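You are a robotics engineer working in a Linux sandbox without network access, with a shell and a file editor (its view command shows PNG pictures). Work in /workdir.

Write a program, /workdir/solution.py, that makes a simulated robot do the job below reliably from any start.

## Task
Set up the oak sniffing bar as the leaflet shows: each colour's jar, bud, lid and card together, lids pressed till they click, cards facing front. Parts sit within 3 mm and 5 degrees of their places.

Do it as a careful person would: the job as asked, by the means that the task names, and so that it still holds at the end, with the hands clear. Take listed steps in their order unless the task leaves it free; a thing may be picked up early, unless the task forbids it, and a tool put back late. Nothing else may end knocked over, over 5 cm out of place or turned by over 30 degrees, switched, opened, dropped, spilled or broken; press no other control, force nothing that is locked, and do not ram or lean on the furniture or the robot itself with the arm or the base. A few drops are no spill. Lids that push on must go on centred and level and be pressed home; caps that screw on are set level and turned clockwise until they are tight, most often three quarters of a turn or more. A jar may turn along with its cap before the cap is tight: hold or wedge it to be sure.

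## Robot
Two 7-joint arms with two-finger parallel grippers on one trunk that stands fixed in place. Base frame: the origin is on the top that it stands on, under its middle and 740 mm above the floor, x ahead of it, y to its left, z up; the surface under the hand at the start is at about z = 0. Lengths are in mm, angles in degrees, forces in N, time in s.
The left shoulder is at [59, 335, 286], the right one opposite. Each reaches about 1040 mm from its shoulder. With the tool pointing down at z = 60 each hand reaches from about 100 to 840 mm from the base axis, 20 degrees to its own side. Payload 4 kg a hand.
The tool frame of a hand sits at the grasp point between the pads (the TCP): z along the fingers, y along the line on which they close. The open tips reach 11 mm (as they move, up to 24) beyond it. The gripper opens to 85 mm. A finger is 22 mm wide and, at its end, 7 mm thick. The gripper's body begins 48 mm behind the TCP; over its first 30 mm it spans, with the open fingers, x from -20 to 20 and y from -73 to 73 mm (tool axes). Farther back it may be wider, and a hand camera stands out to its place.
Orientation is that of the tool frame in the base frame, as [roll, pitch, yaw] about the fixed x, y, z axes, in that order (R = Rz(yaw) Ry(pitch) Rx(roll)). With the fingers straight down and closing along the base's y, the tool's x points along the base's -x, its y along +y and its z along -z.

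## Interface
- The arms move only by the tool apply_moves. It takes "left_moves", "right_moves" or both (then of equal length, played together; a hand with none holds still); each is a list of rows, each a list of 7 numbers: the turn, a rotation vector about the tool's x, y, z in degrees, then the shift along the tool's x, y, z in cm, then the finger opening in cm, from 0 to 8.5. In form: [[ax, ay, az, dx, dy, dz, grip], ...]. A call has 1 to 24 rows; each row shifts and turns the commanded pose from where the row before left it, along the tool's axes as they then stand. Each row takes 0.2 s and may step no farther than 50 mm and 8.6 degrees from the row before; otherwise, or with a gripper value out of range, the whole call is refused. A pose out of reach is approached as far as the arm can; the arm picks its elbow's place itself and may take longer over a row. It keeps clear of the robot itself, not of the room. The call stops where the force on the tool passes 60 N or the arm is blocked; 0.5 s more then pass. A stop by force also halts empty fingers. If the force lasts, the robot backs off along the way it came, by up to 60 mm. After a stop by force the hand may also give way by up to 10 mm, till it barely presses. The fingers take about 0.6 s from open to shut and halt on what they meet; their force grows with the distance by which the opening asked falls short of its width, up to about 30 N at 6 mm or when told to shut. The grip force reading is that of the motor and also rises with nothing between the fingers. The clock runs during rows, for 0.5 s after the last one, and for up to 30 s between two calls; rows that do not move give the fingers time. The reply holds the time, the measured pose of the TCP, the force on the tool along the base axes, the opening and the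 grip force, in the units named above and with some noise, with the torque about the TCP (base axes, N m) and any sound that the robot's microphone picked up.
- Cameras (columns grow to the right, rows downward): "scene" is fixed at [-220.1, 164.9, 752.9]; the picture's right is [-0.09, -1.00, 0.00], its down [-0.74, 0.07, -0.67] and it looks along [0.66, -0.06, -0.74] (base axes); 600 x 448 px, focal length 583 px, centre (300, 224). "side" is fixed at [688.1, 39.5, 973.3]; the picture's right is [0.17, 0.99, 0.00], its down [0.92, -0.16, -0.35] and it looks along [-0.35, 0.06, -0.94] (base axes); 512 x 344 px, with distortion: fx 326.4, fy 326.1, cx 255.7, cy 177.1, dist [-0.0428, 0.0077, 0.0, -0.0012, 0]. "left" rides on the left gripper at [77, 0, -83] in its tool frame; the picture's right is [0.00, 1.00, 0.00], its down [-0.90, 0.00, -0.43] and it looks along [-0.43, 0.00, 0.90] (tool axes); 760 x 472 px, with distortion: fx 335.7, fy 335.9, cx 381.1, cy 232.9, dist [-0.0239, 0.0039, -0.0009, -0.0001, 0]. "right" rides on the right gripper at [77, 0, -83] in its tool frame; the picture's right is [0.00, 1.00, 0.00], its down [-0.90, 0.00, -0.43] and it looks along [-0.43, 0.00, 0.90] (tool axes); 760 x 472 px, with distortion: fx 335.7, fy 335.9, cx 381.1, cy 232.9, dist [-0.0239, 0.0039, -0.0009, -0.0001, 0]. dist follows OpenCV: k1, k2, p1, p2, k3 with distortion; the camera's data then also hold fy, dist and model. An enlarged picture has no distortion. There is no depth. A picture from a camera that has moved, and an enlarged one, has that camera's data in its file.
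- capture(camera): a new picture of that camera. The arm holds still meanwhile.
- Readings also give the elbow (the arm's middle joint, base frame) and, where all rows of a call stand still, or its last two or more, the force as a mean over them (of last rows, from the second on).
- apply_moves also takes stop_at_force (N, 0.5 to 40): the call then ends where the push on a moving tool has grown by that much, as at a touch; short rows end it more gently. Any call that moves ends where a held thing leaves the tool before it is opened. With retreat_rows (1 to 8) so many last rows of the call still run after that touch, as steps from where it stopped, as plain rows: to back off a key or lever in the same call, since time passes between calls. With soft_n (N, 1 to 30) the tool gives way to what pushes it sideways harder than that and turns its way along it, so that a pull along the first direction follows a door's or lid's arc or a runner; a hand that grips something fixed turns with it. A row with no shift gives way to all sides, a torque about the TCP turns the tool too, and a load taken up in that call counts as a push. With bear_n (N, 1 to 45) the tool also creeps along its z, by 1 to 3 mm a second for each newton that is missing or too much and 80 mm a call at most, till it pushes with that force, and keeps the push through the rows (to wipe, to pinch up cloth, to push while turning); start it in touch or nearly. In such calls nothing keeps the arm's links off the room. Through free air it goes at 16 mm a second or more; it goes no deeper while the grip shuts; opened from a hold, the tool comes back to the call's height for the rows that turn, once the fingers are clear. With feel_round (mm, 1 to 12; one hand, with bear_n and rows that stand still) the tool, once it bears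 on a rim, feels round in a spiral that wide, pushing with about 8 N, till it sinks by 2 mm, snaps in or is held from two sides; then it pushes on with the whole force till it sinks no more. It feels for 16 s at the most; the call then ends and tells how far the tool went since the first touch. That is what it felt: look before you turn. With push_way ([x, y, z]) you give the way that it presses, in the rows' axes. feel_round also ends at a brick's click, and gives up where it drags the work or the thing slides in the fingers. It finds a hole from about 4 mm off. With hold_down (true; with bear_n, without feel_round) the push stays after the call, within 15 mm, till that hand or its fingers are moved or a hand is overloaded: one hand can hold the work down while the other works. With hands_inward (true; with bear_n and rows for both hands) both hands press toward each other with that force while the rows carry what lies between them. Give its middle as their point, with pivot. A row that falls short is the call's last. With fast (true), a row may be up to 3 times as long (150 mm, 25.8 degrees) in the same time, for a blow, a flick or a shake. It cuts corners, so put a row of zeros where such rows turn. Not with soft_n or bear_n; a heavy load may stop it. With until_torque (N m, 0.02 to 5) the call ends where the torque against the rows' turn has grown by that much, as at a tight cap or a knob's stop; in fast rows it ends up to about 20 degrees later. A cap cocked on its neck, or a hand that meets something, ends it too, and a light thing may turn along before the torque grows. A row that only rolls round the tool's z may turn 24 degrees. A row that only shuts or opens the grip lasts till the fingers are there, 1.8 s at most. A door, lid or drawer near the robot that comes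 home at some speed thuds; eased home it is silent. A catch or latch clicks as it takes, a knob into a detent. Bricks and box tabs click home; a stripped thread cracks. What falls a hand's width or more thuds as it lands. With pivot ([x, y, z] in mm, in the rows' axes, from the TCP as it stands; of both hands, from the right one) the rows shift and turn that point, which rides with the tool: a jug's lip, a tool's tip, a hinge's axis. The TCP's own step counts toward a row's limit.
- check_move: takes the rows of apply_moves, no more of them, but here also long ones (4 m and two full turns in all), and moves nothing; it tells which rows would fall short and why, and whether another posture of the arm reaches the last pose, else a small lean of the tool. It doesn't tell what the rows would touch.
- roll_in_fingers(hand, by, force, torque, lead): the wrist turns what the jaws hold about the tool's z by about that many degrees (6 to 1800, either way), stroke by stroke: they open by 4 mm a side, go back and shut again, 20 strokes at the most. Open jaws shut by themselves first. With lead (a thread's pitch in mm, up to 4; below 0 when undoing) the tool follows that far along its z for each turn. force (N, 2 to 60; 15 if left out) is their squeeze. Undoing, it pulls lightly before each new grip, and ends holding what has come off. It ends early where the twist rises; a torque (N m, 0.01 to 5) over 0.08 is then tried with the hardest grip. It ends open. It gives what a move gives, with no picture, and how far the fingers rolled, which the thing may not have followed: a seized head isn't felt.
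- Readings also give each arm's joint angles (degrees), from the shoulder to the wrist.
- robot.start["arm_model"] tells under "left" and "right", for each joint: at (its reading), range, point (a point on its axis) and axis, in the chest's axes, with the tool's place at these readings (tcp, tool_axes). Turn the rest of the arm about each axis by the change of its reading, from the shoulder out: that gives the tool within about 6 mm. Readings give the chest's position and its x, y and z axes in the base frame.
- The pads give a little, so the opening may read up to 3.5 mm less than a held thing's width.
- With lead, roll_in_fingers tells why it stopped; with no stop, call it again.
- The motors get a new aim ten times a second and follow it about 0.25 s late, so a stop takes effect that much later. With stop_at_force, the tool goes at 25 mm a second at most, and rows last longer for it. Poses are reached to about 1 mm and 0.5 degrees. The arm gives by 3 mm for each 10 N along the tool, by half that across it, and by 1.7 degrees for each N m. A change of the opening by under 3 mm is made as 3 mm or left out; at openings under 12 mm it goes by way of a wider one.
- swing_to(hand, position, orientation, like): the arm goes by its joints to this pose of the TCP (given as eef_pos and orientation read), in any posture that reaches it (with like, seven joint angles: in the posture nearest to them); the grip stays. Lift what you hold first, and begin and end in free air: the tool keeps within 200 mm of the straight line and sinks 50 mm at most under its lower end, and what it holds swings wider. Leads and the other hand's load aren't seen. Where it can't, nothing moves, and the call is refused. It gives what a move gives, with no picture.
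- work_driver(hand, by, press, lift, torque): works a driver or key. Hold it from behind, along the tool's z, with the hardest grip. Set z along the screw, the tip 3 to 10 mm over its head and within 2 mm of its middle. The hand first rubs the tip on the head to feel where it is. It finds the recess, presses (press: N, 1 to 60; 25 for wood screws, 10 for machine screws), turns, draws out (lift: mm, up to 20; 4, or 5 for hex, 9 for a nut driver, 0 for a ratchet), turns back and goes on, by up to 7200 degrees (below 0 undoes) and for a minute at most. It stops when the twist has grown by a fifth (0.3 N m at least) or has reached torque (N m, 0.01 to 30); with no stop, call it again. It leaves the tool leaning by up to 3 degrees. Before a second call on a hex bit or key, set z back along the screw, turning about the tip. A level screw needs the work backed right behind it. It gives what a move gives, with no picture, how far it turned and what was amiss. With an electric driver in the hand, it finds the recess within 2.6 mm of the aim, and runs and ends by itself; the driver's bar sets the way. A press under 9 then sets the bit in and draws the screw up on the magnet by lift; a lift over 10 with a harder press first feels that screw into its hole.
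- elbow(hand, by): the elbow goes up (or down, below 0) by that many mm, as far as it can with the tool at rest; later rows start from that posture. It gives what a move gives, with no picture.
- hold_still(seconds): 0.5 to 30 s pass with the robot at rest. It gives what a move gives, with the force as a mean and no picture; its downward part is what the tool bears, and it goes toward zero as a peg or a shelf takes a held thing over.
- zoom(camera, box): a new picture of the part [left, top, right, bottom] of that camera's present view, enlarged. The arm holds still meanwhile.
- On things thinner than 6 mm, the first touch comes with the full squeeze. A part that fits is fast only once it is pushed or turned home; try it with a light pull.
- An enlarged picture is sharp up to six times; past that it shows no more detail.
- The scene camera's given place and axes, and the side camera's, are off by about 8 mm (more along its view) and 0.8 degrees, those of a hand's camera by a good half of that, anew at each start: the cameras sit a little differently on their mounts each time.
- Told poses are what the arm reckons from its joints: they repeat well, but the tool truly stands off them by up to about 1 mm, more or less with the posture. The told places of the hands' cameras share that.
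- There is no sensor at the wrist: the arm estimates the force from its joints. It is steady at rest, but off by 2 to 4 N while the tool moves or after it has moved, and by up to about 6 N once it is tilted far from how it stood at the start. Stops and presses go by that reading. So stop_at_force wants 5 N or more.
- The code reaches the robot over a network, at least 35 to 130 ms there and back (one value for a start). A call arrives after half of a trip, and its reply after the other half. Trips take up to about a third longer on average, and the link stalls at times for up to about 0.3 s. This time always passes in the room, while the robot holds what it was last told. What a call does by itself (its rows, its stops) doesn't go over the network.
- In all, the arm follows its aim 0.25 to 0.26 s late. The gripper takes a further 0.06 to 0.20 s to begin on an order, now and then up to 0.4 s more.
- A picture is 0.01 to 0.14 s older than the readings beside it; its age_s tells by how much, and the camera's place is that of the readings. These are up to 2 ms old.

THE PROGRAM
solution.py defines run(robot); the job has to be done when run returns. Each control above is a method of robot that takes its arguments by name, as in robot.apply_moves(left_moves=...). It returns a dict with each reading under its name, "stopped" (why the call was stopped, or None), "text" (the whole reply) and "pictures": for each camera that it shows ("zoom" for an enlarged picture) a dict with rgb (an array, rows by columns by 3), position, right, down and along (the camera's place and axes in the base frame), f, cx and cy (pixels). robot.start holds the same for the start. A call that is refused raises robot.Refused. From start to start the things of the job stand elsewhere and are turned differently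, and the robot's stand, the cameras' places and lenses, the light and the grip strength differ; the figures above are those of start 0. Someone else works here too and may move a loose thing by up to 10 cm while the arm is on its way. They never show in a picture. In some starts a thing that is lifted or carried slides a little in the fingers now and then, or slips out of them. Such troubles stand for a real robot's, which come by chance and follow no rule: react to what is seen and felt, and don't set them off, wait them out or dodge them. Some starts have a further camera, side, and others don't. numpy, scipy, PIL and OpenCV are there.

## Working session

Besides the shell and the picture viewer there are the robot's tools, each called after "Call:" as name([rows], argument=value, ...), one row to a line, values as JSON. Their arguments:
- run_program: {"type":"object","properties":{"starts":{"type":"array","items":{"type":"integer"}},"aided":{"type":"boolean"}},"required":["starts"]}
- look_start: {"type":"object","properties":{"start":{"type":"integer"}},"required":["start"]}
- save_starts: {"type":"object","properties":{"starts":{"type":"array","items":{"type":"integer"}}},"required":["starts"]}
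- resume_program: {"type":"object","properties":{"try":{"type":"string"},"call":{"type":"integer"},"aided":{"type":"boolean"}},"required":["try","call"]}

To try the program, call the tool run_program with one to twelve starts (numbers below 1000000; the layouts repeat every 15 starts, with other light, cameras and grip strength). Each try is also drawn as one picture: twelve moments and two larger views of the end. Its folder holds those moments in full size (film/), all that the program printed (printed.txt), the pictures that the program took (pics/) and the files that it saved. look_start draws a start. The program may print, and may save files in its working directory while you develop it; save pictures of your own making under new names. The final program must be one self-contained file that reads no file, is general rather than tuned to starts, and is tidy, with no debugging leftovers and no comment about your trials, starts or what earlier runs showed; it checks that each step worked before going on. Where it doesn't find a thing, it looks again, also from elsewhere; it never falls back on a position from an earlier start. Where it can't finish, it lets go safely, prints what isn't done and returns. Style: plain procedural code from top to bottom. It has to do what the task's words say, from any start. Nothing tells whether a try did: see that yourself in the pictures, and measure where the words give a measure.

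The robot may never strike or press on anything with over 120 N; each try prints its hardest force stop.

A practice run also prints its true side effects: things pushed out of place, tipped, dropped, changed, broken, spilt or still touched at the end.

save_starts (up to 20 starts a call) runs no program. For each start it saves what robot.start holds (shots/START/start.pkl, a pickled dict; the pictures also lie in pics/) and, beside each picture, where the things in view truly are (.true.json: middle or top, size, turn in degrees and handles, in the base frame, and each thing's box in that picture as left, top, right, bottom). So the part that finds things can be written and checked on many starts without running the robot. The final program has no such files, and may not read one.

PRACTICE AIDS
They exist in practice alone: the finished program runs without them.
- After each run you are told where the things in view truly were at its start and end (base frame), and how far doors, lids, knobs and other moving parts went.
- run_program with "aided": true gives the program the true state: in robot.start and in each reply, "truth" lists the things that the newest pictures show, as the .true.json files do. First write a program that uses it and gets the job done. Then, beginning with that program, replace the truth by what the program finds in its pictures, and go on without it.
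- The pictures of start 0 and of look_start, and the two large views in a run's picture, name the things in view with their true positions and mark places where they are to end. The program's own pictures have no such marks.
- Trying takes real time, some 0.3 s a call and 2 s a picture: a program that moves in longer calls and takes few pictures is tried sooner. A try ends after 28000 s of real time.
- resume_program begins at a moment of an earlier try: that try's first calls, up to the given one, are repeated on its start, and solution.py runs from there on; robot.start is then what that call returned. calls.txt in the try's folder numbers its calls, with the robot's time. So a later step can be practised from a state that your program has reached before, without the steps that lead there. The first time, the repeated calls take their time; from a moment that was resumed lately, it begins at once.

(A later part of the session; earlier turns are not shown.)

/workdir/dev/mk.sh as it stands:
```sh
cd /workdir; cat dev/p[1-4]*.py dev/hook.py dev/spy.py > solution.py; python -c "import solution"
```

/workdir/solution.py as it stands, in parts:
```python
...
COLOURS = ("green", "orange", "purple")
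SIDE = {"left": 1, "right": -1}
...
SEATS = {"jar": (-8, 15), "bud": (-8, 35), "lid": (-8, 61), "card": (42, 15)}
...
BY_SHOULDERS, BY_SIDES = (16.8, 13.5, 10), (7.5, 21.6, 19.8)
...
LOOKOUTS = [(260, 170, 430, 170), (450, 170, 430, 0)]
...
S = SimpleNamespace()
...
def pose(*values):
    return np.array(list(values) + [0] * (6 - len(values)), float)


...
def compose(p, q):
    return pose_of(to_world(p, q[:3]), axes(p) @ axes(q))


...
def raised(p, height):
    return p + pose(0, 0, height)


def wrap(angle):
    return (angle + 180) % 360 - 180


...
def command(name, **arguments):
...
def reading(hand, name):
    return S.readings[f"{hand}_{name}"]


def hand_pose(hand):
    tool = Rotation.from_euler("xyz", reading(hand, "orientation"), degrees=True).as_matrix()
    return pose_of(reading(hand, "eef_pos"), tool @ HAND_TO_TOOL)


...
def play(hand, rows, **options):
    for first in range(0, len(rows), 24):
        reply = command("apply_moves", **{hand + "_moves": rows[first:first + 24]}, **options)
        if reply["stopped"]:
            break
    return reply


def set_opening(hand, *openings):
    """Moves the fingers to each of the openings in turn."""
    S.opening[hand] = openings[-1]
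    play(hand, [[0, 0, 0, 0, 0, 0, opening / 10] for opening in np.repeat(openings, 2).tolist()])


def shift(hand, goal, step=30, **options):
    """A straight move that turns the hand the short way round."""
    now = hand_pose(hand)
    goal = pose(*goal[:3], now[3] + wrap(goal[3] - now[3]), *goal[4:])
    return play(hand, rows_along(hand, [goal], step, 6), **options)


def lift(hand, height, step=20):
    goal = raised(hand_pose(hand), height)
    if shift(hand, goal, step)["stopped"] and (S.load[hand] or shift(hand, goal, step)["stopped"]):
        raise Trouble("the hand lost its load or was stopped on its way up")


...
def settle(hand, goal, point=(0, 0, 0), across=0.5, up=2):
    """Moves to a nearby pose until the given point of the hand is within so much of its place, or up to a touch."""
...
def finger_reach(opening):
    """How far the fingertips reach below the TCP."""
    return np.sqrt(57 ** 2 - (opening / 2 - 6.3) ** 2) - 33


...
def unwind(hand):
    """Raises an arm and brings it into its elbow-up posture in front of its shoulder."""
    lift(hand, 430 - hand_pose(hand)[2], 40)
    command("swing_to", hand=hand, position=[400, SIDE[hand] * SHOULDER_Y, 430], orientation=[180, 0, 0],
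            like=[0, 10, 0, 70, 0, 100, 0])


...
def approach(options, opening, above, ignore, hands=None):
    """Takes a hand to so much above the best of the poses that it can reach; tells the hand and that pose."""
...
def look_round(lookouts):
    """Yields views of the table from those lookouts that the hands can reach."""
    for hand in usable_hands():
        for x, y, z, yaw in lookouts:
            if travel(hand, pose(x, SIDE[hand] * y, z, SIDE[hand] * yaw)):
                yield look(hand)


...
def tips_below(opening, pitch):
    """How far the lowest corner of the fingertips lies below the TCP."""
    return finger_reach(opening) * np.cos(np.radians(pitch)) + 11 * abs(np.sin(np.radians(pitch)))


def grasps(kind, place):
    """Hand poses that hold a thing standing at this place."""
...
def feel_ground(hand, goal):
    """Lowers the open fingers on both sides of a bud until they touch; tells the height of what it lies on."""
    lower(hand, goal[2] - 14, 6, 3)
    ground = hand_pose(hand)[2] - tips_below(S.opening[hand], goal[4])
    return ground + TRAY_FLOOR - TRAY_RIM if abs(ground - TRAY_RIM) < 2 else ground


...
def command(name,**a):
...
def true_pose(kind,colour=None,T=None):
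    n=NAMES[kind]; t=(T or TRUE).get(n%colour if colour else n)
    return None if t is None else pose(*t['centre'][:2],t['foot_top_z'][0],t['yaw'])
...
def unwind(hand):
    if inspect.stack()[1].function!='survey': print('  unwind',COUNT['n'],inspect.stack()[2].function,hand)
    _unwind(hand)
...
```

```bash
cd /workdir && grep -il "crush\|spoil\|dent\b\|squash\|bruis" -r dev runs/*/solution.py runs/*/printed.txt | head -20; grep -ih "crush\|spoil\|dent\b\|squash\|bruis" -r dev runs/*/solution.py runs/*/printed.txt --include=*.py --include=*.txt | sort | uniq -c | sort -rn | head; cat dev/consts.txt | head -20; ls runs | cut -c1-3 | uniq -c | awk '{printf "%s:%s ",$2,$1}'; echo; for i in 1 2 3 11 12 13; do echo "--- x$i"; cut -c1-200 dev/x$i.py | head -32; done
```

```text
ROUND = ("jar", "lid")
WIDTH = {"jar": 50, "bud": 21, "lid": 56, "card": 3}
HEIGHT = {"jar": 52, "bud": 19, "lid": 16, "card": 115}
TIP_HEIGHT = {"jar": 25, "bud": 8, "lid": 3, "card": 88}
OPENINGS = {"jar": (68, 0), "bud": (36, 19), "lid": (72, 0), "card": (22, 0)}
ENTRY = {"jar": 11, "bud": 32, "lid": 6, "card": 11}
002:1 003:2 004:3 006:1 007:1 008:1 009:1 010:1 011:1 012:1 013:1 014:1 015:1 016:1 017:1 018:1 019:1 020:2 021:6 022:2 023:1 024:1 025:1 026:1 027:1 028:1 029:6 030:2 031:2 032:1 033:1 034:1 035:1 036:1 037:1 038:1 039:1 040:1 041:1 042:1 043:1 044:1 045:1 046:1 047:1 048:1 049:1 050:1 051:1 052:1 053:1 054:1 055:1 056:1 057:4 058:1 059:1 060:1 061:1 062:8 063:1 064:1 065:8 066:1 067:1 068:1 069:1 070:1 071:1 072:8 073:1 074:1 075:8 076:1 077:1 078:1 079:1 080:1 081:1 082:1 083:1 084:11 085:1 086:1 087:1 088:1 089:1 090:1 091:1 092:1 093:1 094:1 095:4 096:1 097:12 098:1 099:1 100:12 101:12 102:10 103:1 104:4 
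--- x1
def run(robot):
    restore(robot); h=S.active; rng=np.random.default_rng(2)
    lift(h,10)
    for c,(a,b) in zip(COLOURS,((24.2,20.4),(25,19.5),(32,20.4))):
        P=S.places['bud',c]; g=pose(*P[:2],13.5-4+23.9,P[3]+180); S.opening[h]=32; travel(h,raised(g,80)); shift(h,raised(g,20)); shift(h,raised(g,3)); shift(h,g)
        out=[]
        for k in range(40):
            shift(h,g+np.r_[rng.uniform(-.7,.7,3),rng.uniform(-3,3),0,0])
            if a<32: set_opening(h,a)
            t0=S.readings['clock']; S.opening[h]=b; r=still(h,2); out.append('%.1f/%.1f'%(reading(h,'finger_gap'),reading(h,'finger_force')))
            set_opening(h,32)
            if r['stopped']: out[-1]+='!'; break
        print(c,' '.join(out)); lift(h,50)
--- x2

def rolled(A,roll,h,gap):
    return compose(compose(A,pose(0,0,0,0,0,roll)),pose(0,0,h+finger_reach(gap)))
def run(robot):
    S.robot,S.readings,S.clicks=robot,robot.start,0
    S.opening={'right':31,'left':85}; S.load=dict.fromkeys(SIDE); S.places={}; S.done=set(); S.active=h='right'; S.mount=dict.fromkeys(SIDE,pose())
    def T():
        for t in robot.capture(camera=h)['truth']:
            if t['name']=='green bud': return pose(*t['centre'],t['yaw']),t['tilt']
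    H=hand_pose(h); out={}
    t2,a2=T(); home=pose(450,-240,0,H[3])
    for i in range(30):
        beta,step=[(10,3.2),(10,15),(18,3.2),(18,15),(5,15)][i%5]
        yaw=t2[3]+180*round(wrap(H[3]-t2[3])/180)
        goal=compose(pose(*t2[:2],t2[2]-5,yaw),pose(0,0,finger_reach(21)))
        set_opening(h,31); settle(h,raised(goal,24),across=.4); g=feel_ground(h,goal); G=hand_pose(h)
        shift(h,raised(G,4.5),4); set_opening(h,28,24.8,27.2,24,27.2,23.2,26.4,22.4,25.6)
        A=pose(*G[:2],g+9.5,G[3])
        shift(h,rolled(A,15,3,19),4); settle(h,rolled(A,30,2.7,19),(0,0,-26),across=.4,up=.4)
        fs=[]
        for a in np.arange(20,17.2,-.125):
            set_opening(h,a+3.2,a); f=reading(h,'finger_force'); fs.append('%d'%round(f*10))
            if f>1.5: break
        lift(h,25); t1,a1=T()
        head='a%.1f [%s]'%(a,' '.join(fs[-3:]))
        if t1[2]<t2[2]+15: out.setdefault((beta,step),[]).append(head+' MISS'); t2=t1; continue
        A=raised(home,11+11.5+16.5*np.sin(np.radians(beta)))
        shift(h,rolled(raised(A,25),beta,2.7,19)); settle(h,rolled(A,beta,2.7,19),(0,0,-26),across=.4,up=.5); t1,a1=T(); f2=reading(h,'finger_force')
        N=compose(hand_pose(h),pose(0,0,-2.7-finger_reach(19))); F=pose(*N[:3],N[3])
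        set_opening(h,a+step); lift(h,15); t2,a2=T(); d=to_local(F,t2[:3]); d1=to_local(F,t1[:3])
        out.setdefault((beta,step),[]).append(head+' f%.1f in%.0f,%.0f,%.0f t%d -> %.0f,%.0f y%d t%d'%(f2,*d1,a1,d[0]-d1[0],d[1],wrap(2*(t2[3]-N[3]))/2,a2))
    for k,v in out.items(): print(k,'\n  '+'\n  '.join(v))
--- x3

def run(robot):
    S.robot,S.readings,S.clicks=robot,robot.start,0
    S.opening={'right':0,'left':85}; S.load=dict.fromkeys(SIDE); S.places={}; S.done=set(); S.active=h='right'; S.mount=dict.fromkeys(SIDE,pose())
    def go(*os):
        S.opening[h]=os[-1]; r=play(h,[[0]*6+[o/10] for o in os for _ in range(3)])
        return reading(h,'finger_gap')
    def T():
        T={t['name']:t for t in robot.capture(camera=h)['truth']}; TRUE.update(T); t=TRUE['green name card']
        return '%.0f/%d'%(to_local(true_pose('bar'),t['centre'])[1]-42,t['tilt'])
    H=hand_pose(h)*(1,1,1,1,0,0); out={}; rng=np.random.default_rng(0)
    for i in range(40):
        V=[(1.5,1.5,22),(2.2,1.5,22),(1.5,1.5,4.2,22),(0,1.5,4.2,22)][i%4]; dy=rng.normal(0,.4)
        G=compose(H,pose(0,dy-.3)); settle(h,G,within=.3)
        r=lower(h,H[2]-22.5,8,3)
        if r>7: print('blocked',dy); lift(h,10); continue
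        Z=hand_pose(h); foot=pose(*G[:2],Z[2]-112.6,G[3]+180)
        goal=compose(compose(foot,pose(0,V[1],0,0,0,-V[0])),pose(0,0,112.6,180))
        shift(h,raised(goal,1),3); lower(h,Z[2]-2,5,1); a=T(); F=to_local(foot*(0,0,0,1,0,0),reading(h,'ft_force'))
        for o in V[2:]: go(o)
        lift(h,45); b=T()
        out.setdefault(V,[]).append('F%.0f %s %s'%(F[1],a,b))
        shift(h,raised(H,22)); lower(h,Z[2],8); go(0); lift(h,H[2]-Z[2])
    for k,v in out.items(): print(k,' | '.join(v))
    save_log()
--- x11
def _run(robot):
    restore(robot); h='left'; S.active=h; S.opening[h]=0; S.load[h]='card',pose(0,0,-112,180)
    def q(): return hand_pose(h).round(),[int(x) for x in reading(h,'joint angles')]
    def swing(tag,**k):
        a=dict(hand=h,position=[400,330,430],orientation=[180,0,0],like=[0,10,0,70,0,100,0]); a.update(k)
        try: command('swing_to',**a); print(tag,'ok',*q()); return True
        except Trouble as t: print(tag,'refused'); return False
    lift(h,10); print(*q())
    if swing('a') or swing('again'): return
    r=command('elbow',hand=h,by=300); print('elbow',*q(),r['text'][:100])
    if swing('after elbow'): return
    w=route(h,pose(400,330,430,180)); print(bool(w))
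    if w: follow(h,w); print(*q())
    if swing('after route') or swing('high',position=[400,330,560]): return
--- x12

def _run(robot):
    restore(robot); h=S.active; out={}
    def T():
        for t in robot.capture(camera=h)['truth']:
            if t['name']=='green bud': return pose(*t['centre'],t['yaw']),t['tilt']
    H=hand_pose(h); t2,a2=T(); home=pose(430,-400,0,H[3]); print(t2,a2)
    for i in range(24):
        height=(8,12,10)[i%3]
        yaw=t2[3]+180*round(wrap(H[3]-t2[3])/180)
        goal=compose(pose(*t2[:2],t2[2]-5,yaw),pose(0,0,finger_reach(21)))
        set_opening(h,31); settle(h,raised(goal,24),across=.4); g=feel_ground(h,goal); G=hand_pose(h)
        shift(h,raised(G,4.5),4); set_opening(h,28,24.8,27.2,24,27.2,23.2,26.4,22.4,26)
        goal=pose(*G[:2],g+height+finger_reach(33),G[3]+90)
        shift(h,raised(G,24)); set_opening(h,42); shift(h,raised(goal,14)); settle(h,raised(goal,14),across=.4); settle(h,goal,across=.5,up=.3)
        set_opening(h,38,35.6,38.8,34.8,38)
        fs=[]
        for a in np.arange(34,29,-.125):
            set_opening(h,a+3.2,a); f=reading(h,'finger_force'); fs.append('%x'%min(15,round(f*5)))
            if f>1.15:
                shift(h,raised(goal,5),3); command('hold_still',seconds=3)
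                if reading(h,'finger_force')>.45: break
                fs.append('|'); shift(h,goal,2); set_opening(h,37); settle(h,goal,across=1,up=.3)
        head='a%.1f %s'%(a,''.join(fs))
        lift(h,30); t1,a1=T()
        if t1[2]<t2[2]+15: out.setdefault(height,[]).append(head+' MISS'); t2=t1; continue
        A=pose(*home[:2],32.5+finger_reach(33),home[3]+90)
        settle(h,A,across=.4,up=.5); command('hold_still',seconds=15); t1,a1=T(); f2=reading(h,'finger_force'); F=hand_pose(h); F[3]-=90
        set_opening(h,a+3.2); lift(h,15); t2,a2=T(); d=to_local(F,t2[:3]); d1=to_local(F,t1[:3])
        out.setdefault(height,[]).append(head+' f%.1f in %.0f,%.0f,z%.0f y%d t%d -> %.0f,%.0f y%d t%d'%(f2,*d1[:2],t1[2],wrap(2*(t1[3]-F[3]))/2,a1,*d[:2],wrap(2*(t2[3]-F[3]))/2,a2))
    for k,v in out.items(): print(k,'\n  '+'\n  '.join(v))
--- x13

def _run(robot):
    restore(robot); h=S.active; out={}
    def T():
        for t in robot.capture(camera=h)['truth']:
            if t['name']=='green bud': return pose(*t['centre'],t['yaw']),t['tilt']
    H=hand_pose(h); t2,a2=T(); home=pose(430,-400,0,H[3])
    V=[(20,3.2,7.5),(25,40,7.5),(20,40,7.5)]
    for i in range(48):
        v=V[i%len(V)]; drop,step,height=v
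        yaw=t2[3]+180*round(wrap(H[3]-t2[3])/180); g=4 if i==0 else 0
        G=pose(*t2[:2],g+4.5+finger_reach(31),yaw)
        set_opening(h,31); settle(h,raised(G,20),across=.6); settle(h,G,across=.6)
        set_opening(h,28,24.8,27.2,24,27.2,23.2,26.4,22.4,26)
        goal=pose(*G[:2],g+height+finger_reach(21.6),G[3]); settle(h,goal,across=1,up=.3); fs=[]
        for a in np.arange(21.6,19.8,-.125):
            set_opening(h,a+3.2,a); f=reading(h,'finger_force'); fs.append('%x'%min(15,round(f*5)))
            if f>1.15 or a<19.93:
                if _kh(h): break
                fs.append('|'); shift(h,goal,2); set_opening(h,26); settle(h,goal,across=1,up=.3)
        f1=reading(h,'finger_force'); shift(h,raised(hand_pose(h),30)); t1,a1=T()
        if t1[2]<t2[2]+15: out.setdefault(v,[]).append('MISS'); t2,a2=t1,a1; continue
        A=pose(*home[:2],drop+height+finger_reach(21.6),home[3])
        shift(h,A); command('hold_still',seconds=10); settle(h,A,across=.7,up=.5); t1,a1=T(); f2=reading(h,'finger_force'); F=hand_pose(h); a0=a2
        set_opening(h,a+step); shift(h,raised(F,15)); t2,a2=T(); d=to_local(F,t2[:3])
        out.setdefault(v,[]).append('a%.1f f%.1f>%.1f t%d %s>%.0f,%.0f%s'%(a,f1,f2,abs(a1-a0),'' if t1[2]>20 else 'FELL',*d[:2],' R' if abs(a2-a0)>20 else ''))
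    for k,v in out.items(): print(k,'; '.join(v))
```

```bash
cd /workdir && prev=""; for r in $(ls runs | awk -F_ '!s[$1]++' | head -46); do x=$(grep -hE '^(OPENINGS|GRIP|SHUT|OPEN|BUD_)[A-Z_]* *=' runs/$r/solution.py | tr '\n' ' ' | cut -c1-140); n=$(wc -l < runs/$r/calls.txt); [ "$x" != "$prev" ] && echo "$r [$n] $x" || echo -n "$r[$n] "; prev="$x"; done; echo; grep -hE '"""|^ *#' runs/0[0-6]*/solution.py | grep -i "bud\|squeez\|soft\|gentl" | sort -u | cut -c1-170 | head -40
```

```text
002_start0[12] 003_start14[6] 004_start11[48] 006_start11[27] 007_start11[64] 008_start7[90] 009_start7[10] 010_start7[120] 011_start7[128] 012_start7[171] 013_start7[203] 014_start7[154] 015_start7[217] 016_start7[705] 017_start7[28] 018_start7[81] 019_start7[169] 020_start11[193] 021_start0[128] 022_start1 [480] OPENINGS = {"jar": (68, 0), "bud": (36, 19), "lid": (72, 0), "card": (22, 0)} 
023_start1[159] 024_start1[400] 025_start1[601] 026_start1[213] 027_start1[190] 028_start1[570] 029_start10 [392] OPENINGS = {"jar": (68, 0), "bud": (34, 20.4), "lid": (72, 0), "card": (22, 0)} 
030_start0 [117] OPEN = {"jar": 68, "bud": 34, "lid": 72, "card": 22} 
031_start0[1270] 032_start3[290] 033_start3[292] 034_start3[256] 035_start3[248] 036_start3[776] 037_start3[439] 038_start3[1041] 039_start3[1096] 040_start3[1511] 041_start3[368] 042_start3[266] 043_start3[430] 044_start3[923] 045_start3[1883] 046_start3[1596] 047_start3[2208] 048_start3[528] 
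    """Carries the held part to its seat and lowers it in, a bud to just above the floor; tells the hand's pose there."""
    """Holds a bud just above the ground for a while; if it slips, buds are taken by their sides from then on."""
    """Lines a bud up without squeezing it, then grips it a little tighter each time until it is just felt."""
    """Lines a bud up without squeezing it, then takes it by its sloping shoulders, a little tighter each time."""
    """Lowers a bud to just above the jar's floor, or as far as the fingers fit in."""
    """Lowers a bud to just above the jar's floor, or as far as the fingers fit in; tells the hand's pose there."""
    """Lowers the fingertips gently into a jar, beside its middle by the offset; tells the hand and its pose."""
    """Lowers the open fingers on both sides of a bud until they touch; tells the height of what it lies on."""
    """Points at a height above a jar's floor, in the frame of the bud's seat, and how rough the view is there."""
    """Shuts the fingers; on a bud they shut anew, a little further each time, until they just bear."""
    """Slides a bud to the middle of its jar under the shut fingertips, then squares it between them."""
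    """Tells a bud in its jar from the jar's smooth floor by its rough surface."""
    """The jar leaves the fingers little room to open, so they narrow again once they are off the bud."""
    """The pose of the oval that best covers what is rough on a jar's floor, in the frame of the bud's seat."""
    """Whether the fingers bear on a part; a bud is held too lightly for that to be felt on the way."""
"""Sets up the oak sniffing bar in the leaflet's order: jars, buds, lids, cards.
# Grips on a bud: height of the fingertips and opening. Only the narrow one fits deep into a jar.
```

```bash
cd /workdir && for r in $(ls runs | sed -n '1,60p' | grep -E '^0(0[2-9]|1[0-9]|3[2-9]|40)_' | awk -F_ '!s[$1]++'); do echo "## $r: $(grep -i 'bud\|green\|stopp' runs/$r/printed.txt | head -2 | cut -c1-170 | tr '\n' '~')"; done
```

```text
## 002_start0: {'stopped': None, 'text': "clock: 2.0\nleft_eef_pos: [432.7, 156.9, 293.6]\nleft_orientation: [180.0, 0.1, -180.0]\nleft_ft_force: [-0.4, -0.8, 0.3]\nleft_moment: [0.06, ~{'stopped': None, 'text': "left hand would fall short: row 2 (row 2: the arm would meet the robot's body; short by 69.0 mm and 0.0 degrees; no clear posture reaches the l~
## 003_start14: 
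## 004_start11: green sniffing jar [78. 55.] left  other other other     X     X     X    ok     X    ok     X     X     X~green sniffing jar [78. 55.] right  other other other     X     X     X other     X other     X     X     X~
## 006_start11: ['stopped', 'text', 'taken', 'pictures']~
## 007_start11: 
## 008_start7: 
## 009_start7:     true green sniffing jar [206.0, 356.0, 26.0] -114.0 0 [0.0, 52.0]~
## 010_start7: STOP stopped in row 9 (left hand): the force on the tool changed by as much as was asked; the commanded pose now lies on the row's line, as far along as the tool got~     {'stopped': "stopped in row 9 (left hand): the force on the tool changed by as much as was asked; the commanded pose now lies on the row's line, as far along as the ~
## 011_start7: 
## 012_start7: 
## 013_start7: 
## 014_start7: 
## 015_start7: 
## 016_start7: 
## 017_start7: 
## 018_start7:     true purple bud [255.0, -275.0, 14.0] 22.0 0 [4.0, 23.0]~    true purple bud [255.0, -274.0, 14.0] 22.0 0 [4.0, 23.0]~
## 019_start7: 
## 032_start3: 
## 033_start3: 
## 034_start3: 
## 035_start3: 
## 036_start3: 
## 037_start3: 
## 038_start3: 
## 039_start3: 
## 040_start3: 
```

```bash
cd /workdir && for r in 011_start7 012_start7 013_start7 014_start7 015_start7 016_start7 023_start1 024_start1 025_start1 030_start0 031_start0 032_start3 033_start3 036_start3; do echo "## $r: $(head -c 420 runs/$r/printed.txt | tr '\n' '~')"; done; grep -l "passed its" runs/*/printed.txt
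```

```text
## 011_start7: start [505.4  -28.5  125.1  -76.    -0.29  -0.07] F [-0.7, -1.1, 0.4] gap 2.8 26.7 t 157.6~    true purple name card [506.0, -28.0, 73.0] -76.0 0 [15.0, 130.0]~held [506.0, -28.0, 73.0] 0 [15.0, 130.0] 2.8 [505.5 -28.5 125.1] [-0.29 -0.07]~open13 [506.0, -28.0, 73.0] 0 [15.0, 130.0] 12.8 [505.5 -28.6 125.1] [-0.29 -0.07]~open13 [506.0, -28.0, 73.0] 0 [15.0, 130.0] 12.8 [505.5 -28.5 125.1] [-0.29 -0.07]~close4.5 [506.
## 012_start7: (13, 28) off 0.0: held 0(1) y -0.14 lean [-0.29 -0.07] open 3(-3) open 5(-4) wait 5(-4) up 5(-4) later 5(-4)~(28,) off 0.0: held 0(0) y -0.02 lean [0.07 0.12] open 5(-4) wait 5(-4) up 5(-4) later 5(-4)~(13, 28) off 0.0: held 0(1) y 0.08 lean [-0.17 -0.15] open 2(-2) open 5(-4) wait 5(-4) up 5(-4) later 5(-4)~(28,) off 0.0: held 0(0) y -0.65 lean [0.1  0.02] open 5(-4) wait 5(-4) up 5(-4) later 5(-4)~(13, 28) off 0.8:
## 013_start7: off 0.0: held 0(1) y -0.14 open 3(-3) cage 4.0 0(1) wait 0(1) open 5(-4) up 5(-4) later 5(-4)~off 0.0: held 0(1) y -0.09 open 1(-1) cage 4.0 0(1) wait 0(1) open 0(1) up 0(1) later 0(1)~off 0.8: held 0(1) y -0.14 open 3(-3) cage 4.0 0(1) wait 0(1) open 5(5) up 5(5) later 5(5)~off -0.8: held 0(1) y -0.33 open 3(3) cage 4.0 0(-0) wait 0(1) open 5(5) up 5(5) later 5(5)~off 1.6: held 1(2) y 1.21 open 2(-2) cage 4.0 1(2) w
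## 014_start7: 3(3) 0(-1) 3(-3)~1(2) 0(1) 3(-3)~3(-3) 1(2) 3(-3)~
## 015_start7: off -0.09144863913796188 -0.14167017353796843 [505.4  -28.5  125.1  -76.    -0.29  -0.07] {'name': 'purple name card', 'centre': [506.0, -28.0, 73.0], 'size': [70.0, 3.0, 115.0], 'yaw': -76.0, 'tilt': 0, 'foot_top_z': [15.0, 130.0]}~1 2 0.5 hand 4.1 F -1.6 2.2 held 2(2.5) open 5(4.7) 5(4.7)~1 2 0.5 hand 4.3 F -1.8 -0.2 held 2(2.5) open 5(4.4) 5(4.4)~1 2 1.2 hand 4.3 F -1.2 2.9 held 3(2.5) open 5(4.4) 5(4.4)~1 2 1.2 h
## 016_start7: 0 foot 0.0 lean 1.2 -1.5 -1 2 hand [ -0.6   1.8 125.1] [ 0.6 -0.5  2.5] (1, 1.8) (1, 1.8) (1, 1.8)    <<<<~1 foot -0.5 lean -0.2 1.0 -1 2 hand [ -0.4  -0.7 126. ] [ 1.9  0.2 -0.7] (0, -0.2) (5, 4.9) (5, 4.9) ~2 foot -0.2 lean 0.1 -1.5 -1 2 hand [ -0.1  -0.3 124.9] [5.3 1.4 3.2] (0, -0.2) (5, -4.3) (5, -4.3) ~3 foot 0.1 lean -0.4 1.0 0 2 hand [  0.7  -0.6 126.3] [0.2 2.2 0.6] (0, -0.2) (5, 4.7) (5, 4.7) ~4 foot -0.5 l
## 023_start1: right [ 418.2 -386.3   36.6 -124.   -10.2   -0.1] ([416.0, -390.0, 14.0], 56.0, 0, [4.0, 23.0])~27 27.6 0.1 [1.7, 0.1, 1.0] None ([416.0, -390.0, 14.0], 56.0, 0, [4.0, 23.0])~24 24.3 0.1 [1.5, 0.0, 1.1] None ([416.0, -390.0, 14.0], 56.0, 0, [4.0, 23.0])~28 28.3 0.1 [1.7, 0.0, 1.1] None ([416.0, -390.0, 14.0], 56.0, 0, [4.0, 23.0])~23 23.6 0.0 [1.5, 0.1, 1.1] None ([416.0, -390.0, 14.0], 56.0, 0, [4.0, 23.0])~27 27.6 
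## 024_start1: 0 (4, 19.5, 23.5) tip 4.4 f 2.9 gap 19.6 held [  1.  -0. -18.] -1.0 2 land [ 4. 30.] 1.0 60~1 (4, 19.5, 30) tip 4.4 f 3.7 gap 19.6 held [  1.   0. -15.] 0.0 60 land [ 1. -5.] 20.0 60~  !! stopped 38 stopped in row 2 (right hand): the held thing left the tool; the commanded pose is now the measured one~2 (2, 19.5, 23.5) tip 4.6 f 1.7 gap 19.9 held [  0.  -0. -14.] -1.0 60 land [2. 3.] -3.0 60~  !! stopped 51 stopped i
## 025_start1: 0 e 2.1 f 3.2 g 19.6 held -1 0 -21 0 7 land -9 9 -46 60~1 e 3.4 f 1.8 g 19.9 held 0 0 -20 0 60 land -4 0 -3 0~2 e 2.0 f 5.3 g 18.8 held 0 0 -22 0 2 land 4 27 -6 120~3 e 2.7 f 2.6 g 19.6 held -1 0 -21 0 120 land 6 3 -17 180~0 e 2.5 f 1.8 g 19.9 held 1 0 -21 0 177 land 3 3 0 180~1 e 3.5 f 2.8 g 19.6 held 0 0 -20 0 179 land 3 -5 7 180~2 e 3.4 f 2.9 g 19.6 held -1 0 -20 0 180 land 3 -2 -1 180~3 e 3.0 f 2.1 g 19.9 held 0 
## 031_start0: TROUBLE 240 jar purple no hand finds a clear way there~TROUBLE 353 jar purple no hand finds a clear way there~TROUBLE 472 jar purple no hand finds a clear way there~TROUBLE 590 jar purple no hand finds a clear way there~TROUBLE 711 jar purple no hand finds a clear way there~TROUBLE 826 jar purple no hand finds a clear way there~bud g [1 5 0] y-1 t0 l 877  g7:19.3/0.9 f0.7~bud o [-1 -4  0] y-18 t60 l 902  g2:18.8/0.9 
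## 032_start3: [ 316.9 -371.1   63.  -136.2    0.    -0.1]~0 62.7 [1.3, 0.7, 1.1] ['20.4/0.0 t0 z14', '20.4/0.0 t0 z14', '20.4/0.0 t0 z14', '20.4/0.0 t0 z14', '20.4/0.1 t0 z14']~-2 60.7 [1.4, 2.5, 0.5] ['20.4/0.0 t0 z14', '20.4/0.0 t0 z14', '20.4/0.1 t0 z14', '20.4/0.1 t0 z14', '20.4/0.0 t0 z14']~-3.5 59.4 [1.6, 1.4, 0.1] ['20.4/0.0 t0 z14', '20.4/0.1 t0 z14', '20.4/0.1 t0 z14', '20.4/0.2 t0 z14', '20.4/0.1 t0 z14']~0 62.2 [0.5, 0.
## 033_start3: [ 316.  -370.8   33.5 -136.2    0.    -0.1]~0 33.9 [-0.4, -0.3, 0.5] ['20.4/0.0 t0 z14', '20.4/0.1 t0 z14', '20.4/0.0 t0 z14', '20.4/0.1 t0 z14', '20.4/0.0 t0 z14']~-2 31.7 [-0.3, -0.8, -0.6] ['20.4/0.0 t0 z14', '20.4/0.1 t0 z14', '20.4/0.1 t0 z14', '20.4/0.1 t0 z14', '20.4/0.0 t0 z14']~-3.5 29.3 [1.0, -1.8, 0.6] ['20.4/0.1 t0 z14', '20.4/0.1 t0 z14', '20.4/0.0 t0 z14', '20.4/0.1 t0 z14', '20.4/0.0 t0 z14']~0 33.8 [1
## 036_start3: 0 e0.3 21.6/0.5 t 0 0 0 z22 d -4 12 y-16~0 e0.1 21.1/0.6 t 0 0 0 z22 d 0 0 y1~0 e0.2 21.1/1.0 t 0 0 60 z21 d -6 10 y3~1 e2.4 21.6/1.2 t 60 60 60 z22 d -4 -2 y-6~-1 e0.3 20.0/5.3 t 60 60 120 z21 d 5 7 y-41~2 e4.2 21.6/0.9 t 120 120 180 z22 d -0 16 y-15~-2 e-1.5 21.6/0.6 t 180 180 180 z22 d -6 6 y7~0 e0.2 21.6/0.2 t 180 180 180 z23 d -6 -0 y-1~0 e-0.2 21.6/0.6 t 180 179 120 z22 d -10 -11 y2~0 e0.2 20.0/2.0 t 120 120 12
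runs/042_start3/printed.txt
runs/047_start3/printed.txt
runs/062_start27/printed.txt
runs/063_start15/printed.txt
runs/066_start43/printed.txt
runs/071_start44/printed.txt
runs/072_start24/printed.txt
runs/095_start68/printed.txt
runs/096_start18/printed.txt
runs/100_start78/printed.txt
runs/104_start78/printed.txt
```

```bash
cd /workdir && cat > dev/xb.py <<'E'

def boot(robot):
    S.robot, S.readings, S.active, S.clicks, S.bud_grip = robot, robot.start, "right", 0, BY_SHOULDERS
    S.opening, S.load, S.mount = dict.fromkeys(SIDE, 85), dict.fromkeys(SIDE), dict.fromkeys(SIDE, pose())
    S.places, S.portraits, S.lifted, S.done, S.checked, S.awkward = {}, {}, set(), set(), set(), []
    for h in SIDE: lift(h, 430 - hand_pose(h)[2], 40)
    for h in SIDE: unwind(h)
    if any(true_pose(*n) is None for n in [('leaflet',None)]+[('bud',c) for c in COLOURS]): list(look_round(LOOKOUTS))
    for n in [(k,None) for k in('bar','holder','leaflet')]+[(k,c) for k in SEATS for c in COLOURS]:
        if true_pose(*n) is not None: S.places[n]=true_pose(*n)
def bud(c):
    for t in S.robot.capture(camera=S.active)['truth']: TRUE[t['name']]=t
    t=TRUE[c+' bud']; return pose(*t['centre'][:2],t['centre'][2]-10,t['yaw']),t['tilt']
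def over_bud(c):
    P=true_pose('bud',c); P[2]=4
    h,goal=approach(grasps('bud',P),31,40,[('bud',o) for o in COLOURS]); settle(h,raised(goal,25)); g=feel_ground(h,goal); return h,hand_pose(h),g
E
cat > dev/x15.py <<'E'
def _run(robot):
    boot(robot)
    for c,a in zip(COLOURS,(18,16,0)):
        h,G,g=over_bud(c); G[2]=g+4.5+tips_below(19,G[4]); settle(h,G,up=.4)
        set_opening(h,24,a,a); f=reading(h,'finger_gap'),reading(h,'finger_force'); lift(h,30); b=bud(c); command('hold_still',seconds=5); f2=reading(h,'finger_force')
        shift(h,raised(G,2)); set_opening(h,30); lift(h,50); print(c,a,f,f2,b,bud(c))
E
sh dev/mk.sh; cat dev/xb.py dev/x15.py >> solution.py
```

```text
(no output)
```

Call:
run_program(starts=[3,7], aided=true)

```text
start 3: the program ran to its end; ended at 85 s after 49 calls; force stops 0; side effects: sb bud purple broken; picture: runs/105_start3/film.png
truly, at the start (base frame, mm): oak jar bar middle [302.0, -53.0, 14.0], turned -64.0 degrees; green sniffing jar middle [-6.0, 116.0, 26.0], turned -29.0 degrees; green bud middle [336.0, -415.0, 14.0], turned 14.0 degrees; green name card middle [528.0, -175.0, 63.0], turned -9.0 degrees; orange sniffing jar middle [136.0, 130.0, 26.0], turned -39.0 degrees; orange bud middle [297.0, -327.0, 14.0], turned 28.0 degrees; orange name card middle [534.0, -138.0, 63.0], turned -9.0 degrees; purple sniffing jar middle [93.0, -53.0, 26.0], turned -45.0 degrees; purple bud middle [316.0, -371.0, 14.0], turned 42.0 degrees; purple name card middle [522.0, -213.0, 63.0], turned -9.0 degrees; green lens lid middle [297.0, 169.0, 8.0], turned -51.0 degrees; orange lens lid middle [53.0, 188.0, 8.0], turned -53.0 degrees; purple lens lid middle [150.0, 260.0, 8.0], turned -56.0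 degrees; leaflet middle [509.0, 195.0, 133.0], turned -49.0 degrees; card holder middle [528.0, -177.0, 13.0], turned -9.0 degrees; sample tray middle [316.0, -371.0, 4.0], turned -66.0 degrees
truly, at the end (base frame, mm): oak jar bar middle [302.0, -53.0, 14.0], turned -64.0 degrees; green sniffing jar middle [-6.0, 116.0, 26.0], turned -29.0 degrees; green bud middle [336.0, -441.0, 14.0], turned 16.0 degrees; green name card middle [528.0, -175.0, 63.0], turned -9.0 degrees; orange sniffing jar middle [136.0, 130.0, 26.0], turned -39.0 degrees; orange bud middle [293.0, -327.0, 14.0], turned 17.0 degrees; orange name card middle [534.0, -138.0, 63.0], turned -9.0 degrees; purple sniffing jar middle [93.0, -53.0, 26.0], turned -45.0 degrees; purple bud middle [318.0, -388.0, 14.0], turned 57.0 degrees; purple name card middle [522.0, -213.0, 63.0], turned -9.0 degrees; green lens lid middle [297.0, 169.0, 8.0], turned -51.0 degrees; orange lens lid middle [53.0, 188.0, 8.0], turned -53.0 degrees; purple lens lid middle [150.0, 260.0, 8.0], turned -56.0 degrees; sample tray middle [316.0, -377.0, 4.0], turned -66.0 degrees; card holder middle [528.0, -177.0, 13.0], turned -9.0 degrees; leaflet middle [509.0, 195.0, 133.0], turned -49.0 degrees
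  unwind 2 _run left
  unwind 4 _run right
green 18 (18.8, 4.9) 5.5 (array([ 336., -416.,   34.,   14.,    0.,    0.]), 0) (array([ 336., -416.,    4.,   13.,    0.,    0.]), 0)
orange 16 (17.2, 4.3) 4.3 (array([ 293., -331.,   38.,   32.,    0.,    0.]), 31) (array([ 293., -327.,    4.,   17.,    0.,    0.]), 60)
purple 0 (9.2, 42.6) 42.8 (array([ 317., -388.,   34.,   57.,    0.,    0.]), 0) (array([ 318., -388.,    4.,   57.,    0.,    0.]), 0)

43 85.3

start 7: the program ran to its end; ended at 83 s after 49 calls; force stops 0; side effects: sb bud purple broken; picture: runs/105_start7/film.png
truly, at the start (base frame, mm): oak jar bar middle [442.0, 55.0, 14.0], turned -76.0 degrees; green sniffing jar middle [206.0, 356.0, 26.0], turned -114.0 degrees; green bud middle [259.0, -323.0, 14.0], turned -6.0 degrees; green name card middle [500.0, -216.0, 63.0], turned -76.0 degrees; orange sniffing jar middle [403.0, 293.0, 26.0], turned -96.0 degrees; orange bud middle [252.0, -228.0, 14.0], turned 8.0 degrees; orange name card middle [537.0, -207.0, 63.0], turned -76.0 degrees; purple sniffing jar middle [292.0, 244.0, 26.0], turned -84.0 degrees; purple bud middle [255.0, -275.0, 14.0], turned 22.0 degrees; purple name card middle [463.0, -225.0, 63.0], turned -76.0 degrees; green lens lid middle [491.0, 287.0, 8.0], turned -85.0 degrees; orange lens lid middle [348.0, 370.0, 8.0], turned -76.0 degrees; purple lens lid middle [552.0, 377.0, 8.0], turned -113.0 degrees; leaflet middle [695.0, 92.0, 133.0], turned -87.0 degrees; card holder middle [499.0, -216.0, 13.0], turned -76.0 degrees; sample tray middle [255.0, -276.0, 4.0], turned -86.0 degrees
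truly, at the end (base frame, mm): oak jar bar middle [442.0, 55.0, 14.0], turned -76.0 degrees; green sniffing jar middle [206.0, 356.0, 26.0], turned -114.0 degrees; green bud middle [259.0, -324.0, 14.0], turned -6.0 degrees; green name card middle [500.0, -216.0, 63.0], turned -76.0 degrees; orange sniffing jar middle [403.0, 293.0, 26.0], turned -96.0 degrees; orange bud middle [252.0, -234.0, 14.0], turned 7.0 degrees; orange name card middle [537.0, -207.0, 63.0], turned -76.0 degrees; purple sniffing jar middle [292.0, 244.0, 26.0], turned -84.0 degrees; purple bud middle [252.0, -271.0, 12.0], turned 23.0 degrees; purple name card middle [463.0, -225.0, 63.0], turned -76.0 degrees; green lens lid middle [491.0, 287.0, 8.0], turned -85.0 degrees; orange lens lid middle [348.0, 370.0, 8.0], turned -76.0 degrees; purple lens lid middle [552.0, 377.0, 8.0], turned -113.0 degrees; sample tray middle [255.0, -277.0, 4.0], turned -86.0 degrees; card holder middle [499.0, -216.0, 13.0], turned -76.0 degrees; stock carton middle [400.0, -670.0, 45.0], turned -93.0 degrees
  unwind 2 _run left
  unwind 4 _run right
green 18 (19.2, 3.9) 4.2 (array([ 258., -322.,   35.,   -6.,    0.,    0.]), 7) (array([ 259., -324.,    4.,   -6.,    0.,    0.]), 0)
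orange 16 (17.2, 3.0) 3.0 (array([ 251., -227.,   35.,    8.,    0.,    0.]), 28) (array([ 252., -233.,    4.,    7.,    0.,    0.]), 0)
purple 0 (10.0, 31.6) 31.7 (array([ 254., -276.,   35.,   21.,    0.,    0.]), 25) (array([ 252., -271.,    2.,   23.,    0.,    0.]), 73)

43 82.5
```

```bash
cd /workdir && cat > dev/x16.py <<'E'
def _run(robot):
    boot(robot); rng=np.random.default_rng(int(abs(robot.start['pictures']['scene']['position'][0])*100)); t0=time.time()
    for c,(name,height,lo,hi,back) in zip(COLOURS,V):
        bud(c); h,G,g=over_bud(c); shift(h,raised(G,4)); n=0; F=[]; ev=[]; t0=time.time()
        for block in range(16):
            set_opening(h,31); shift(h,raised(hand_pose(h),22)); P,tilt=bud(c)
            if np.hypot(*(P-S.places['bud',c])[:2])>15 or abs(P[2]-4)>2: ev.append('lost'); break
            P[3]+=180*round(wrap(G[3]-P[3])/180); P[2]=g
            at=lambda z,d=np.zeros(3): compose(compose(P,pose(d[0],d[1],z+11*abs(np.sin(np.radians(G[4]))),d[2],G[4])),pose(0,0,finger_reach(hi)))
            shift(h,at(25)); shift(h,at(4.5)); set_opening(h,28,24.8,27.2,24,27.2,23.2,26.4,22.4,26)
            shift(h,at(height+rng.uniform(-.4,.8),rng.uniform(-1,1,3)*(.6,.4,.7)))
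            for k in range(6):
                a=hi-(hi-lo)*(k+np.arange(6)/6)/6
                S.opening[h]=a[-1]; r=play(h,[[0]*6+[float(o)/10] for x in a for o in(x+back,x+back,x,x)]); n+=6; F.append(reading(h,'finger_force'))
                if r['stopped'] and 'passed' in r['stopped']: ev.append('a%.1f %s'%(a[2],r['stopped'][:150])); break
        print(name,n,'f %.1f'%np.mean(F),ev,'%ds'%(time.time()-t0)); set_opening(h,31); lift(h,50)
V=[('shoulder',16.8,11.6,12.8,3.2),('side',7.5,20.2,21.2,3.2),('firm',4.5,18,19,6)]
E
sh dev/mk.sh; cat dev/xb.py dev/x16.py >> solution.py
```

```text
(no output)
```

Call:
run_program(starts=[78,18,24,7], aided=true)

```text
start 78: the program ran to its end; ended at 1035 s after 323 calls; force stops 0; side effects: none; picture: runs/106_start78/film.png
truly, at the start (base frame, mm): oak jar bar middle [302.0, -53.0, 14.0], turned -64.0 degrees; green sniffing jar middle [-6.0, 116.0, 26.0], turned -29.0 degrees; green bud middle [336.0, -415.0, 14.0], turned 14.0 degrees; green name card middle [528.0, -175.0, 63.0], turned -9.0 degrees; orange sniffing jar middle [136.0, 130.0, 26.0], turned -39.0 degrees; orange bud middle [297.0, -327.0, 14.0], turned 28.0 degrees; orange name card middle [534.0, -138.0, 63.0], turned -9.0 degrees; purple sniffing jar middle [93.0, -53.0, 26.0], turned -45.0 degrees; purple bud middle [316.0, -371.0, 14.0], turned 42.0 degrees; purple name card middle [522.0, -213.0, 63.0], turned -9.0 degrees; green lens lid middle [297.0, 169.0, 8.0], turned -51.0 degrees; orange lens lid middle [53.0, 188.0, 8.0], turned -53.0 degrees; purple lens lid middle [150.0, 260.0, 8.0], turned -56.0 degrees; leaflet middle [509.0, 195.0, 133.0], turned -49.0 degrees; card holder middle [528.0, -177.0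, 13.0], turned -9.0 degrees; sample tray middle [316.0, -371.0, 4.0], turned -66.0 degrees
truly, at the end (base frame, mm): oak jar bar middle [302.0, -53.0, 14.0], turned -64.0 degrees; green sniffing jar middle [-6.0, 116.0, 26.0], turned -29.0 degrees; green bud middle [343.0, -421.0, 14.0], turned 16.0 degrees; green name card middle [528.0, -175.0, 63.0], turned -9.0 degrees; orange sniffing jar middle [136.0, 130.0, 26.0], turned -39.0 degrees; orange bud middle [281.0, -337.0, 14.0], turned 39.0 degrees; orange name card middle [534.0, -138.0, 63.0], turned -9.0 degrees; purple sniffing jar middle [93.0, -53.0, 26.0], turned -45.0 degrees; purple bud middle [317.0, -386.0, 14.0], turned 47.0 degrees; purple name card middle [522.0, -213.0, 63.0], turned -9.0 degrees; green lens lid middle [297.0, 169.0, 8.0], turned -51.0 degrees; orange lens lid middle [53.0, 188.0, 8.0], turned -53.0 degrees; purple lens lid middle [150.0, 260.0, 8.0], turned -56.0 degrees; sample tray middle [314.0, -372.0, 4.0], turned -65.0 degrees; card holder middle [528.0, -177.0, 13.0], turned -9.0 degrees; leaflet middle [509.0, 195.0, 133.0], turned -49.0 degrees
  unwind 2 _run left
  unwind 4 _run right
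shoulder 576 f 0.1 [] 564s
side 144 f 0.2 ['lost'] 161s
firm 72 f 2.5 ['lost'] 117s

296 1035.2

start 18: the program ran to its end; ended at 1228 s after 326 calls; force stops 0; side effects: sb bud purple broken; picture: runs/106_start18/film.png
truly, at the start (base frame, mm): oak jar bar middle [302.0, -53.0, 14.0], turned -64.0 degrees; green sniffing jar middle [-6.0, 116.0, 26.0], turned -29.0 degrees; green bud middle [336.0, -415.0, 14.0], turned 14.0 degrees; green name card middle [528.0, -175.0, 63.0], turned -9.0 degrees; orange sniffing jar middle [136.0, 130.0, 26.0], turned -39.0 degrees; orange bud middle [297.0, -327.0, 14.0], turned 28.0 degrees; orange name card middle [534.0, -138.0, 63.0], turned -9.0 degrees; purple sniffing jar middle [93.0, -53.0, 26.0], turned -45.0 degrees; purple bud middle [316.0, -371.0, 14.0], turned 42.0 degrees; purple name card middle [522.0, -213.0, 63.0], turned -9.0 degrees; green lens lid middle [297.0, 169.0, 8.0], turned -51.0 degrees; orange lens lid middle [53.0, 188.0, 8.0], turned -53.0 degrees; purple lens lid middle [150.0, 260.0, 8.0], turned -56.0 degrees; card holder middle [528.0, -177.0, 13.0], turned -9.0 degrees; sample tray middle [316.0, -371.0, 4.0], turned -66.0 degrees; leaflet middle [509.0, 195.0, 133.0], turned -49.0 degrees
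truly, at the end (base frame, mm): oak jar bar middle [302.0, -53.0, 14.0], turned -64.0 degrees; green sniffing jar middle [-6.0, 116.0, 26.0], turned -29.0 degrees; green bud middle [351.0, -412.0, 14.0], turned 14.0 degrees; green name card middle [528.0, -175.0, 63.0], turned -9.0 degrees; orange sniffing jar middle [136.0, 130.0, 26.0], turned -39.0 degrees; orange bud middle [284.0, -336.0, 14.0], turned 25.0 degrees; orange name card middle [534.0, -138.0, 63.0], turned -9.0 degrees; purple sniffing jar middle [93.0, -53.0, 26.0], turned -45.0 degrees; purple bud middle [320.0, -375.0, 14.0], turned 41.0 degrees; purple name card middle [522.0, -213.0, 63.0], turned -9.0 degrees; green lens lid middle [297.0, 169.0, 8.0], turned -51.0 degrees; orange lens lid middle [53.0, 188.0, 8.0], turned -53.0 degrees; purple lens lid middle [150.0, 260.0, 8.0], turned -56.0 degrees; sample tray middle [316.0, -372.0, 4.0], turned -65.0 degrees; card holder middle [528.0, -177.0, 13.0], turned -9.0 degrees; leaflet middle [509.0, 195.0, 133.0], turned -49.0 degrees
  unwind 2 _run left
  unwind 4 _run right
shoulder 108 f 0.2 ['lost'] 126s
side 108 f 0.3 ['lost'] 116s
firm 576 f 0.1 [] 644s

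299 1227.7

start 24: the program ran to its end; ended at 1949 s after 560 calls; force stops 0; side effects: none; picture: runs/106_start24/film.png
truly, at the start (base frame, mm): oak jar bar middle [360.0, -47.0, 14.0], turned -48.0 degrees; green sniffing jar middle [54.0, 110.0, 26.0], turned -51.0 degrees; green bud middle [476.0, -345.0, 14.0], turned 47.0 degrees; green name card middle [560.0, -210.0, 63.0], turned -51.0 degrees; orange sniffing jar middle [179.0, 91.0, 26.0], turned -41.0 degrees; orange bud middle [395.0, -293.0, 14.0], turned 61.0 degrees; orange name card middle [589.0, -186.0, 63.0], turned -51.0 degrees; purple sniffing jar middle [134.0, -54.0, 26.0], turned -52.0 degrees; purple bud middle [436.0, -319.0, 14.0], turned 75.0 degrees; purple name card middle [530.0, -234.0, 63.0], turned -51.0 degrees; green lens lid middle [247.0, 203.0, 8.0], turned -49.0 degrees; orange lens lid middle [123.0, 156.0, 8.0], turned -65.0 degrees; purple lens lid middle [191.0, 319.0, 8.0], turned -23.0 degrees; leaflet middle [550.0, 138.0, 133.0], turned -49.0 degrees; sample tray middle [435.0, -319.0, 4.0], turned -33.0 degrees; card holder middle [559.0, -211.0, 13.0], turned -51.0 degrees
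truly, at the end (base frame, mm): oak jar bar middle [360.0, -47.0, 14.0], turned -48.0 degrees; green sniffing jar middle [54.0, 110.0, 26.0], turned -51.0 degrees; green bud middle [488.0, -340.0, 14.0], turned 40.0 degrees; green name card middle [560.0, -210.0, 63.0], turned -51.0 degrees; orange sniffing jar middle [179.0, 91.0, 26.0], turned -41.0 degrees; orange bud middle [412.0, -293.0, 14.0], turned 64.0 degrees; orange name card middle [589.0, -186.0, 63.0], turned -51.0 degrees; purple sniffing jar middle [134.0, -54.0, 26.0], turned -52.0 degrees; purple bud middle [448.0, -329.0, 14.0], turned 70.0 degrees; purple name card middle [530.0, -234.0, 63.0], turned -51.0 degrees; green lens lid middle [247.0, 203.0, 8.0], turned -49.0 degrees; orange lens lid middle [123.0, 156.0, 8.0], turned -65.0 degrees; purple lens lid middle [191.0, 319.0, 8.0], turned -23.0 degrees; sample tray middle [447.0, -325.0, 4.0], turned -33.0 degrees; card holder middle [559.0, -211.0, 13.0], turned -51.0 degrees; leaflet middle [550.0, 138.0, 133.0], turned -49.0 degrees
  unwind 2 _run left
  unwind 4 _run right
shoulder 576 f 0.2 [] 555s
side 360 f 0.5 ['lost'] 434s
firm 504 f 0.8 ['lost'] 848s

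515 1948.6

start 7: the program ran to its end; ended at 1946 s after 574 calls; force stops 0; side effects: sb bud purple broken; picture: runs/106_start7/film.png
truly, at the start (base frame, mm): oak jar bar middle [442.0, 55.0, 14.0], turned -76.0 degrees; green sniffing jar middle [206.0, 356.0, 26.0], turned -114.0 degrees; green bud middle [259.0, -323.0, 14.0], turned -6.0 degrees; green name card middle [500.0, -216.0, 63.0], turned -76.0 degrees; orange sniffing jar middle [403.0, 293.0, 26.0], turned -96.0 degrees; orange bud middle [252.0, -228.0, 14.0], turned 8.0 degrees; orange name card middle [537.0, -207.0, 63.0], turned -76.0 degrees; purple sniffing jar middle [292.0, 244.0, 26.0], turned -84.0 degrees; purple bud middle [255.0, -275.0, 14.0], turned 22.0 degrees; purple name card middle [463.0, -225.0, 63.0], turned -76.0 degrees; green lens lid middle [491.0, 287.0, 8.0], turned -85.0 degrees; orange lens lid middle [348.0, 370.0, 8.0], turned -76.0 degrees; purple lens lid middle [552.0, 377.0, 8.0], turned -113.0 degrees; leaflet middle [695.0, 92.0, 133.0], turned -87.0 degrees; card holder middle [499.0, -216.0, 13.0], turned -76.0 degrees; sample tray middle [255.0, -276.0, 4.0], turned -86.0 degrees
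truly, at the end (base frame, mm): oak jar bar middle [442.0, 55.0, 14.0], turned -76.0 degrees; green sniffing jar middle [206.0, 356.0, 26.0], turned -114.0 degrees; green bud middle [255.0, -318.0, 14.0], turned -6.0 degrees; green name card middle [500.0, -216.0, 63.0], turned -76.0 degrees; orange sniffing jar middle [403.0, 293.0, 26.0], turned -96.0 degrees; orange bud middle [237.0, -223.0, 14.0], turned 25.0 degrees; orange name card middle [537.0, -207.0, 63.0], turned -76.0 degrees; purple sniffing jar middle [292.0, 244.0, 26.0], turned -84.0 degrees; purple bud middle [240.0, -277.0, 12.0], turned 30.0 degrees; purple name card middle [463.0, -225.0, 63.0], turned -76.0 degrees; green lens lid middle [491.0, 287.0, 8.0], turned -85.0 degrees; orange lens lid middle [348.0, 370.0, 8.0], turned -76.0 degrees; purple lens lid middle [552.0, 377.0, 8.0], turned -113.0 degrees; sample tray middle [253.0, -276.0, 4.0], turned -86.0 degrees; card holder middle [499.0, -216.0, 13.0], turned -76.0 degrees; stock carton middle [400.0, -670.0, 45.0], turned -93.0 degrees
  unwind 2 _run left
  unwind 4 _run right
shoulder 576 f 0.1 [] 480s
side 432 f 0.5 ['lost'] 384s
firm 468 f 2.2 ['lost'] 801s

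528 1945.9
```

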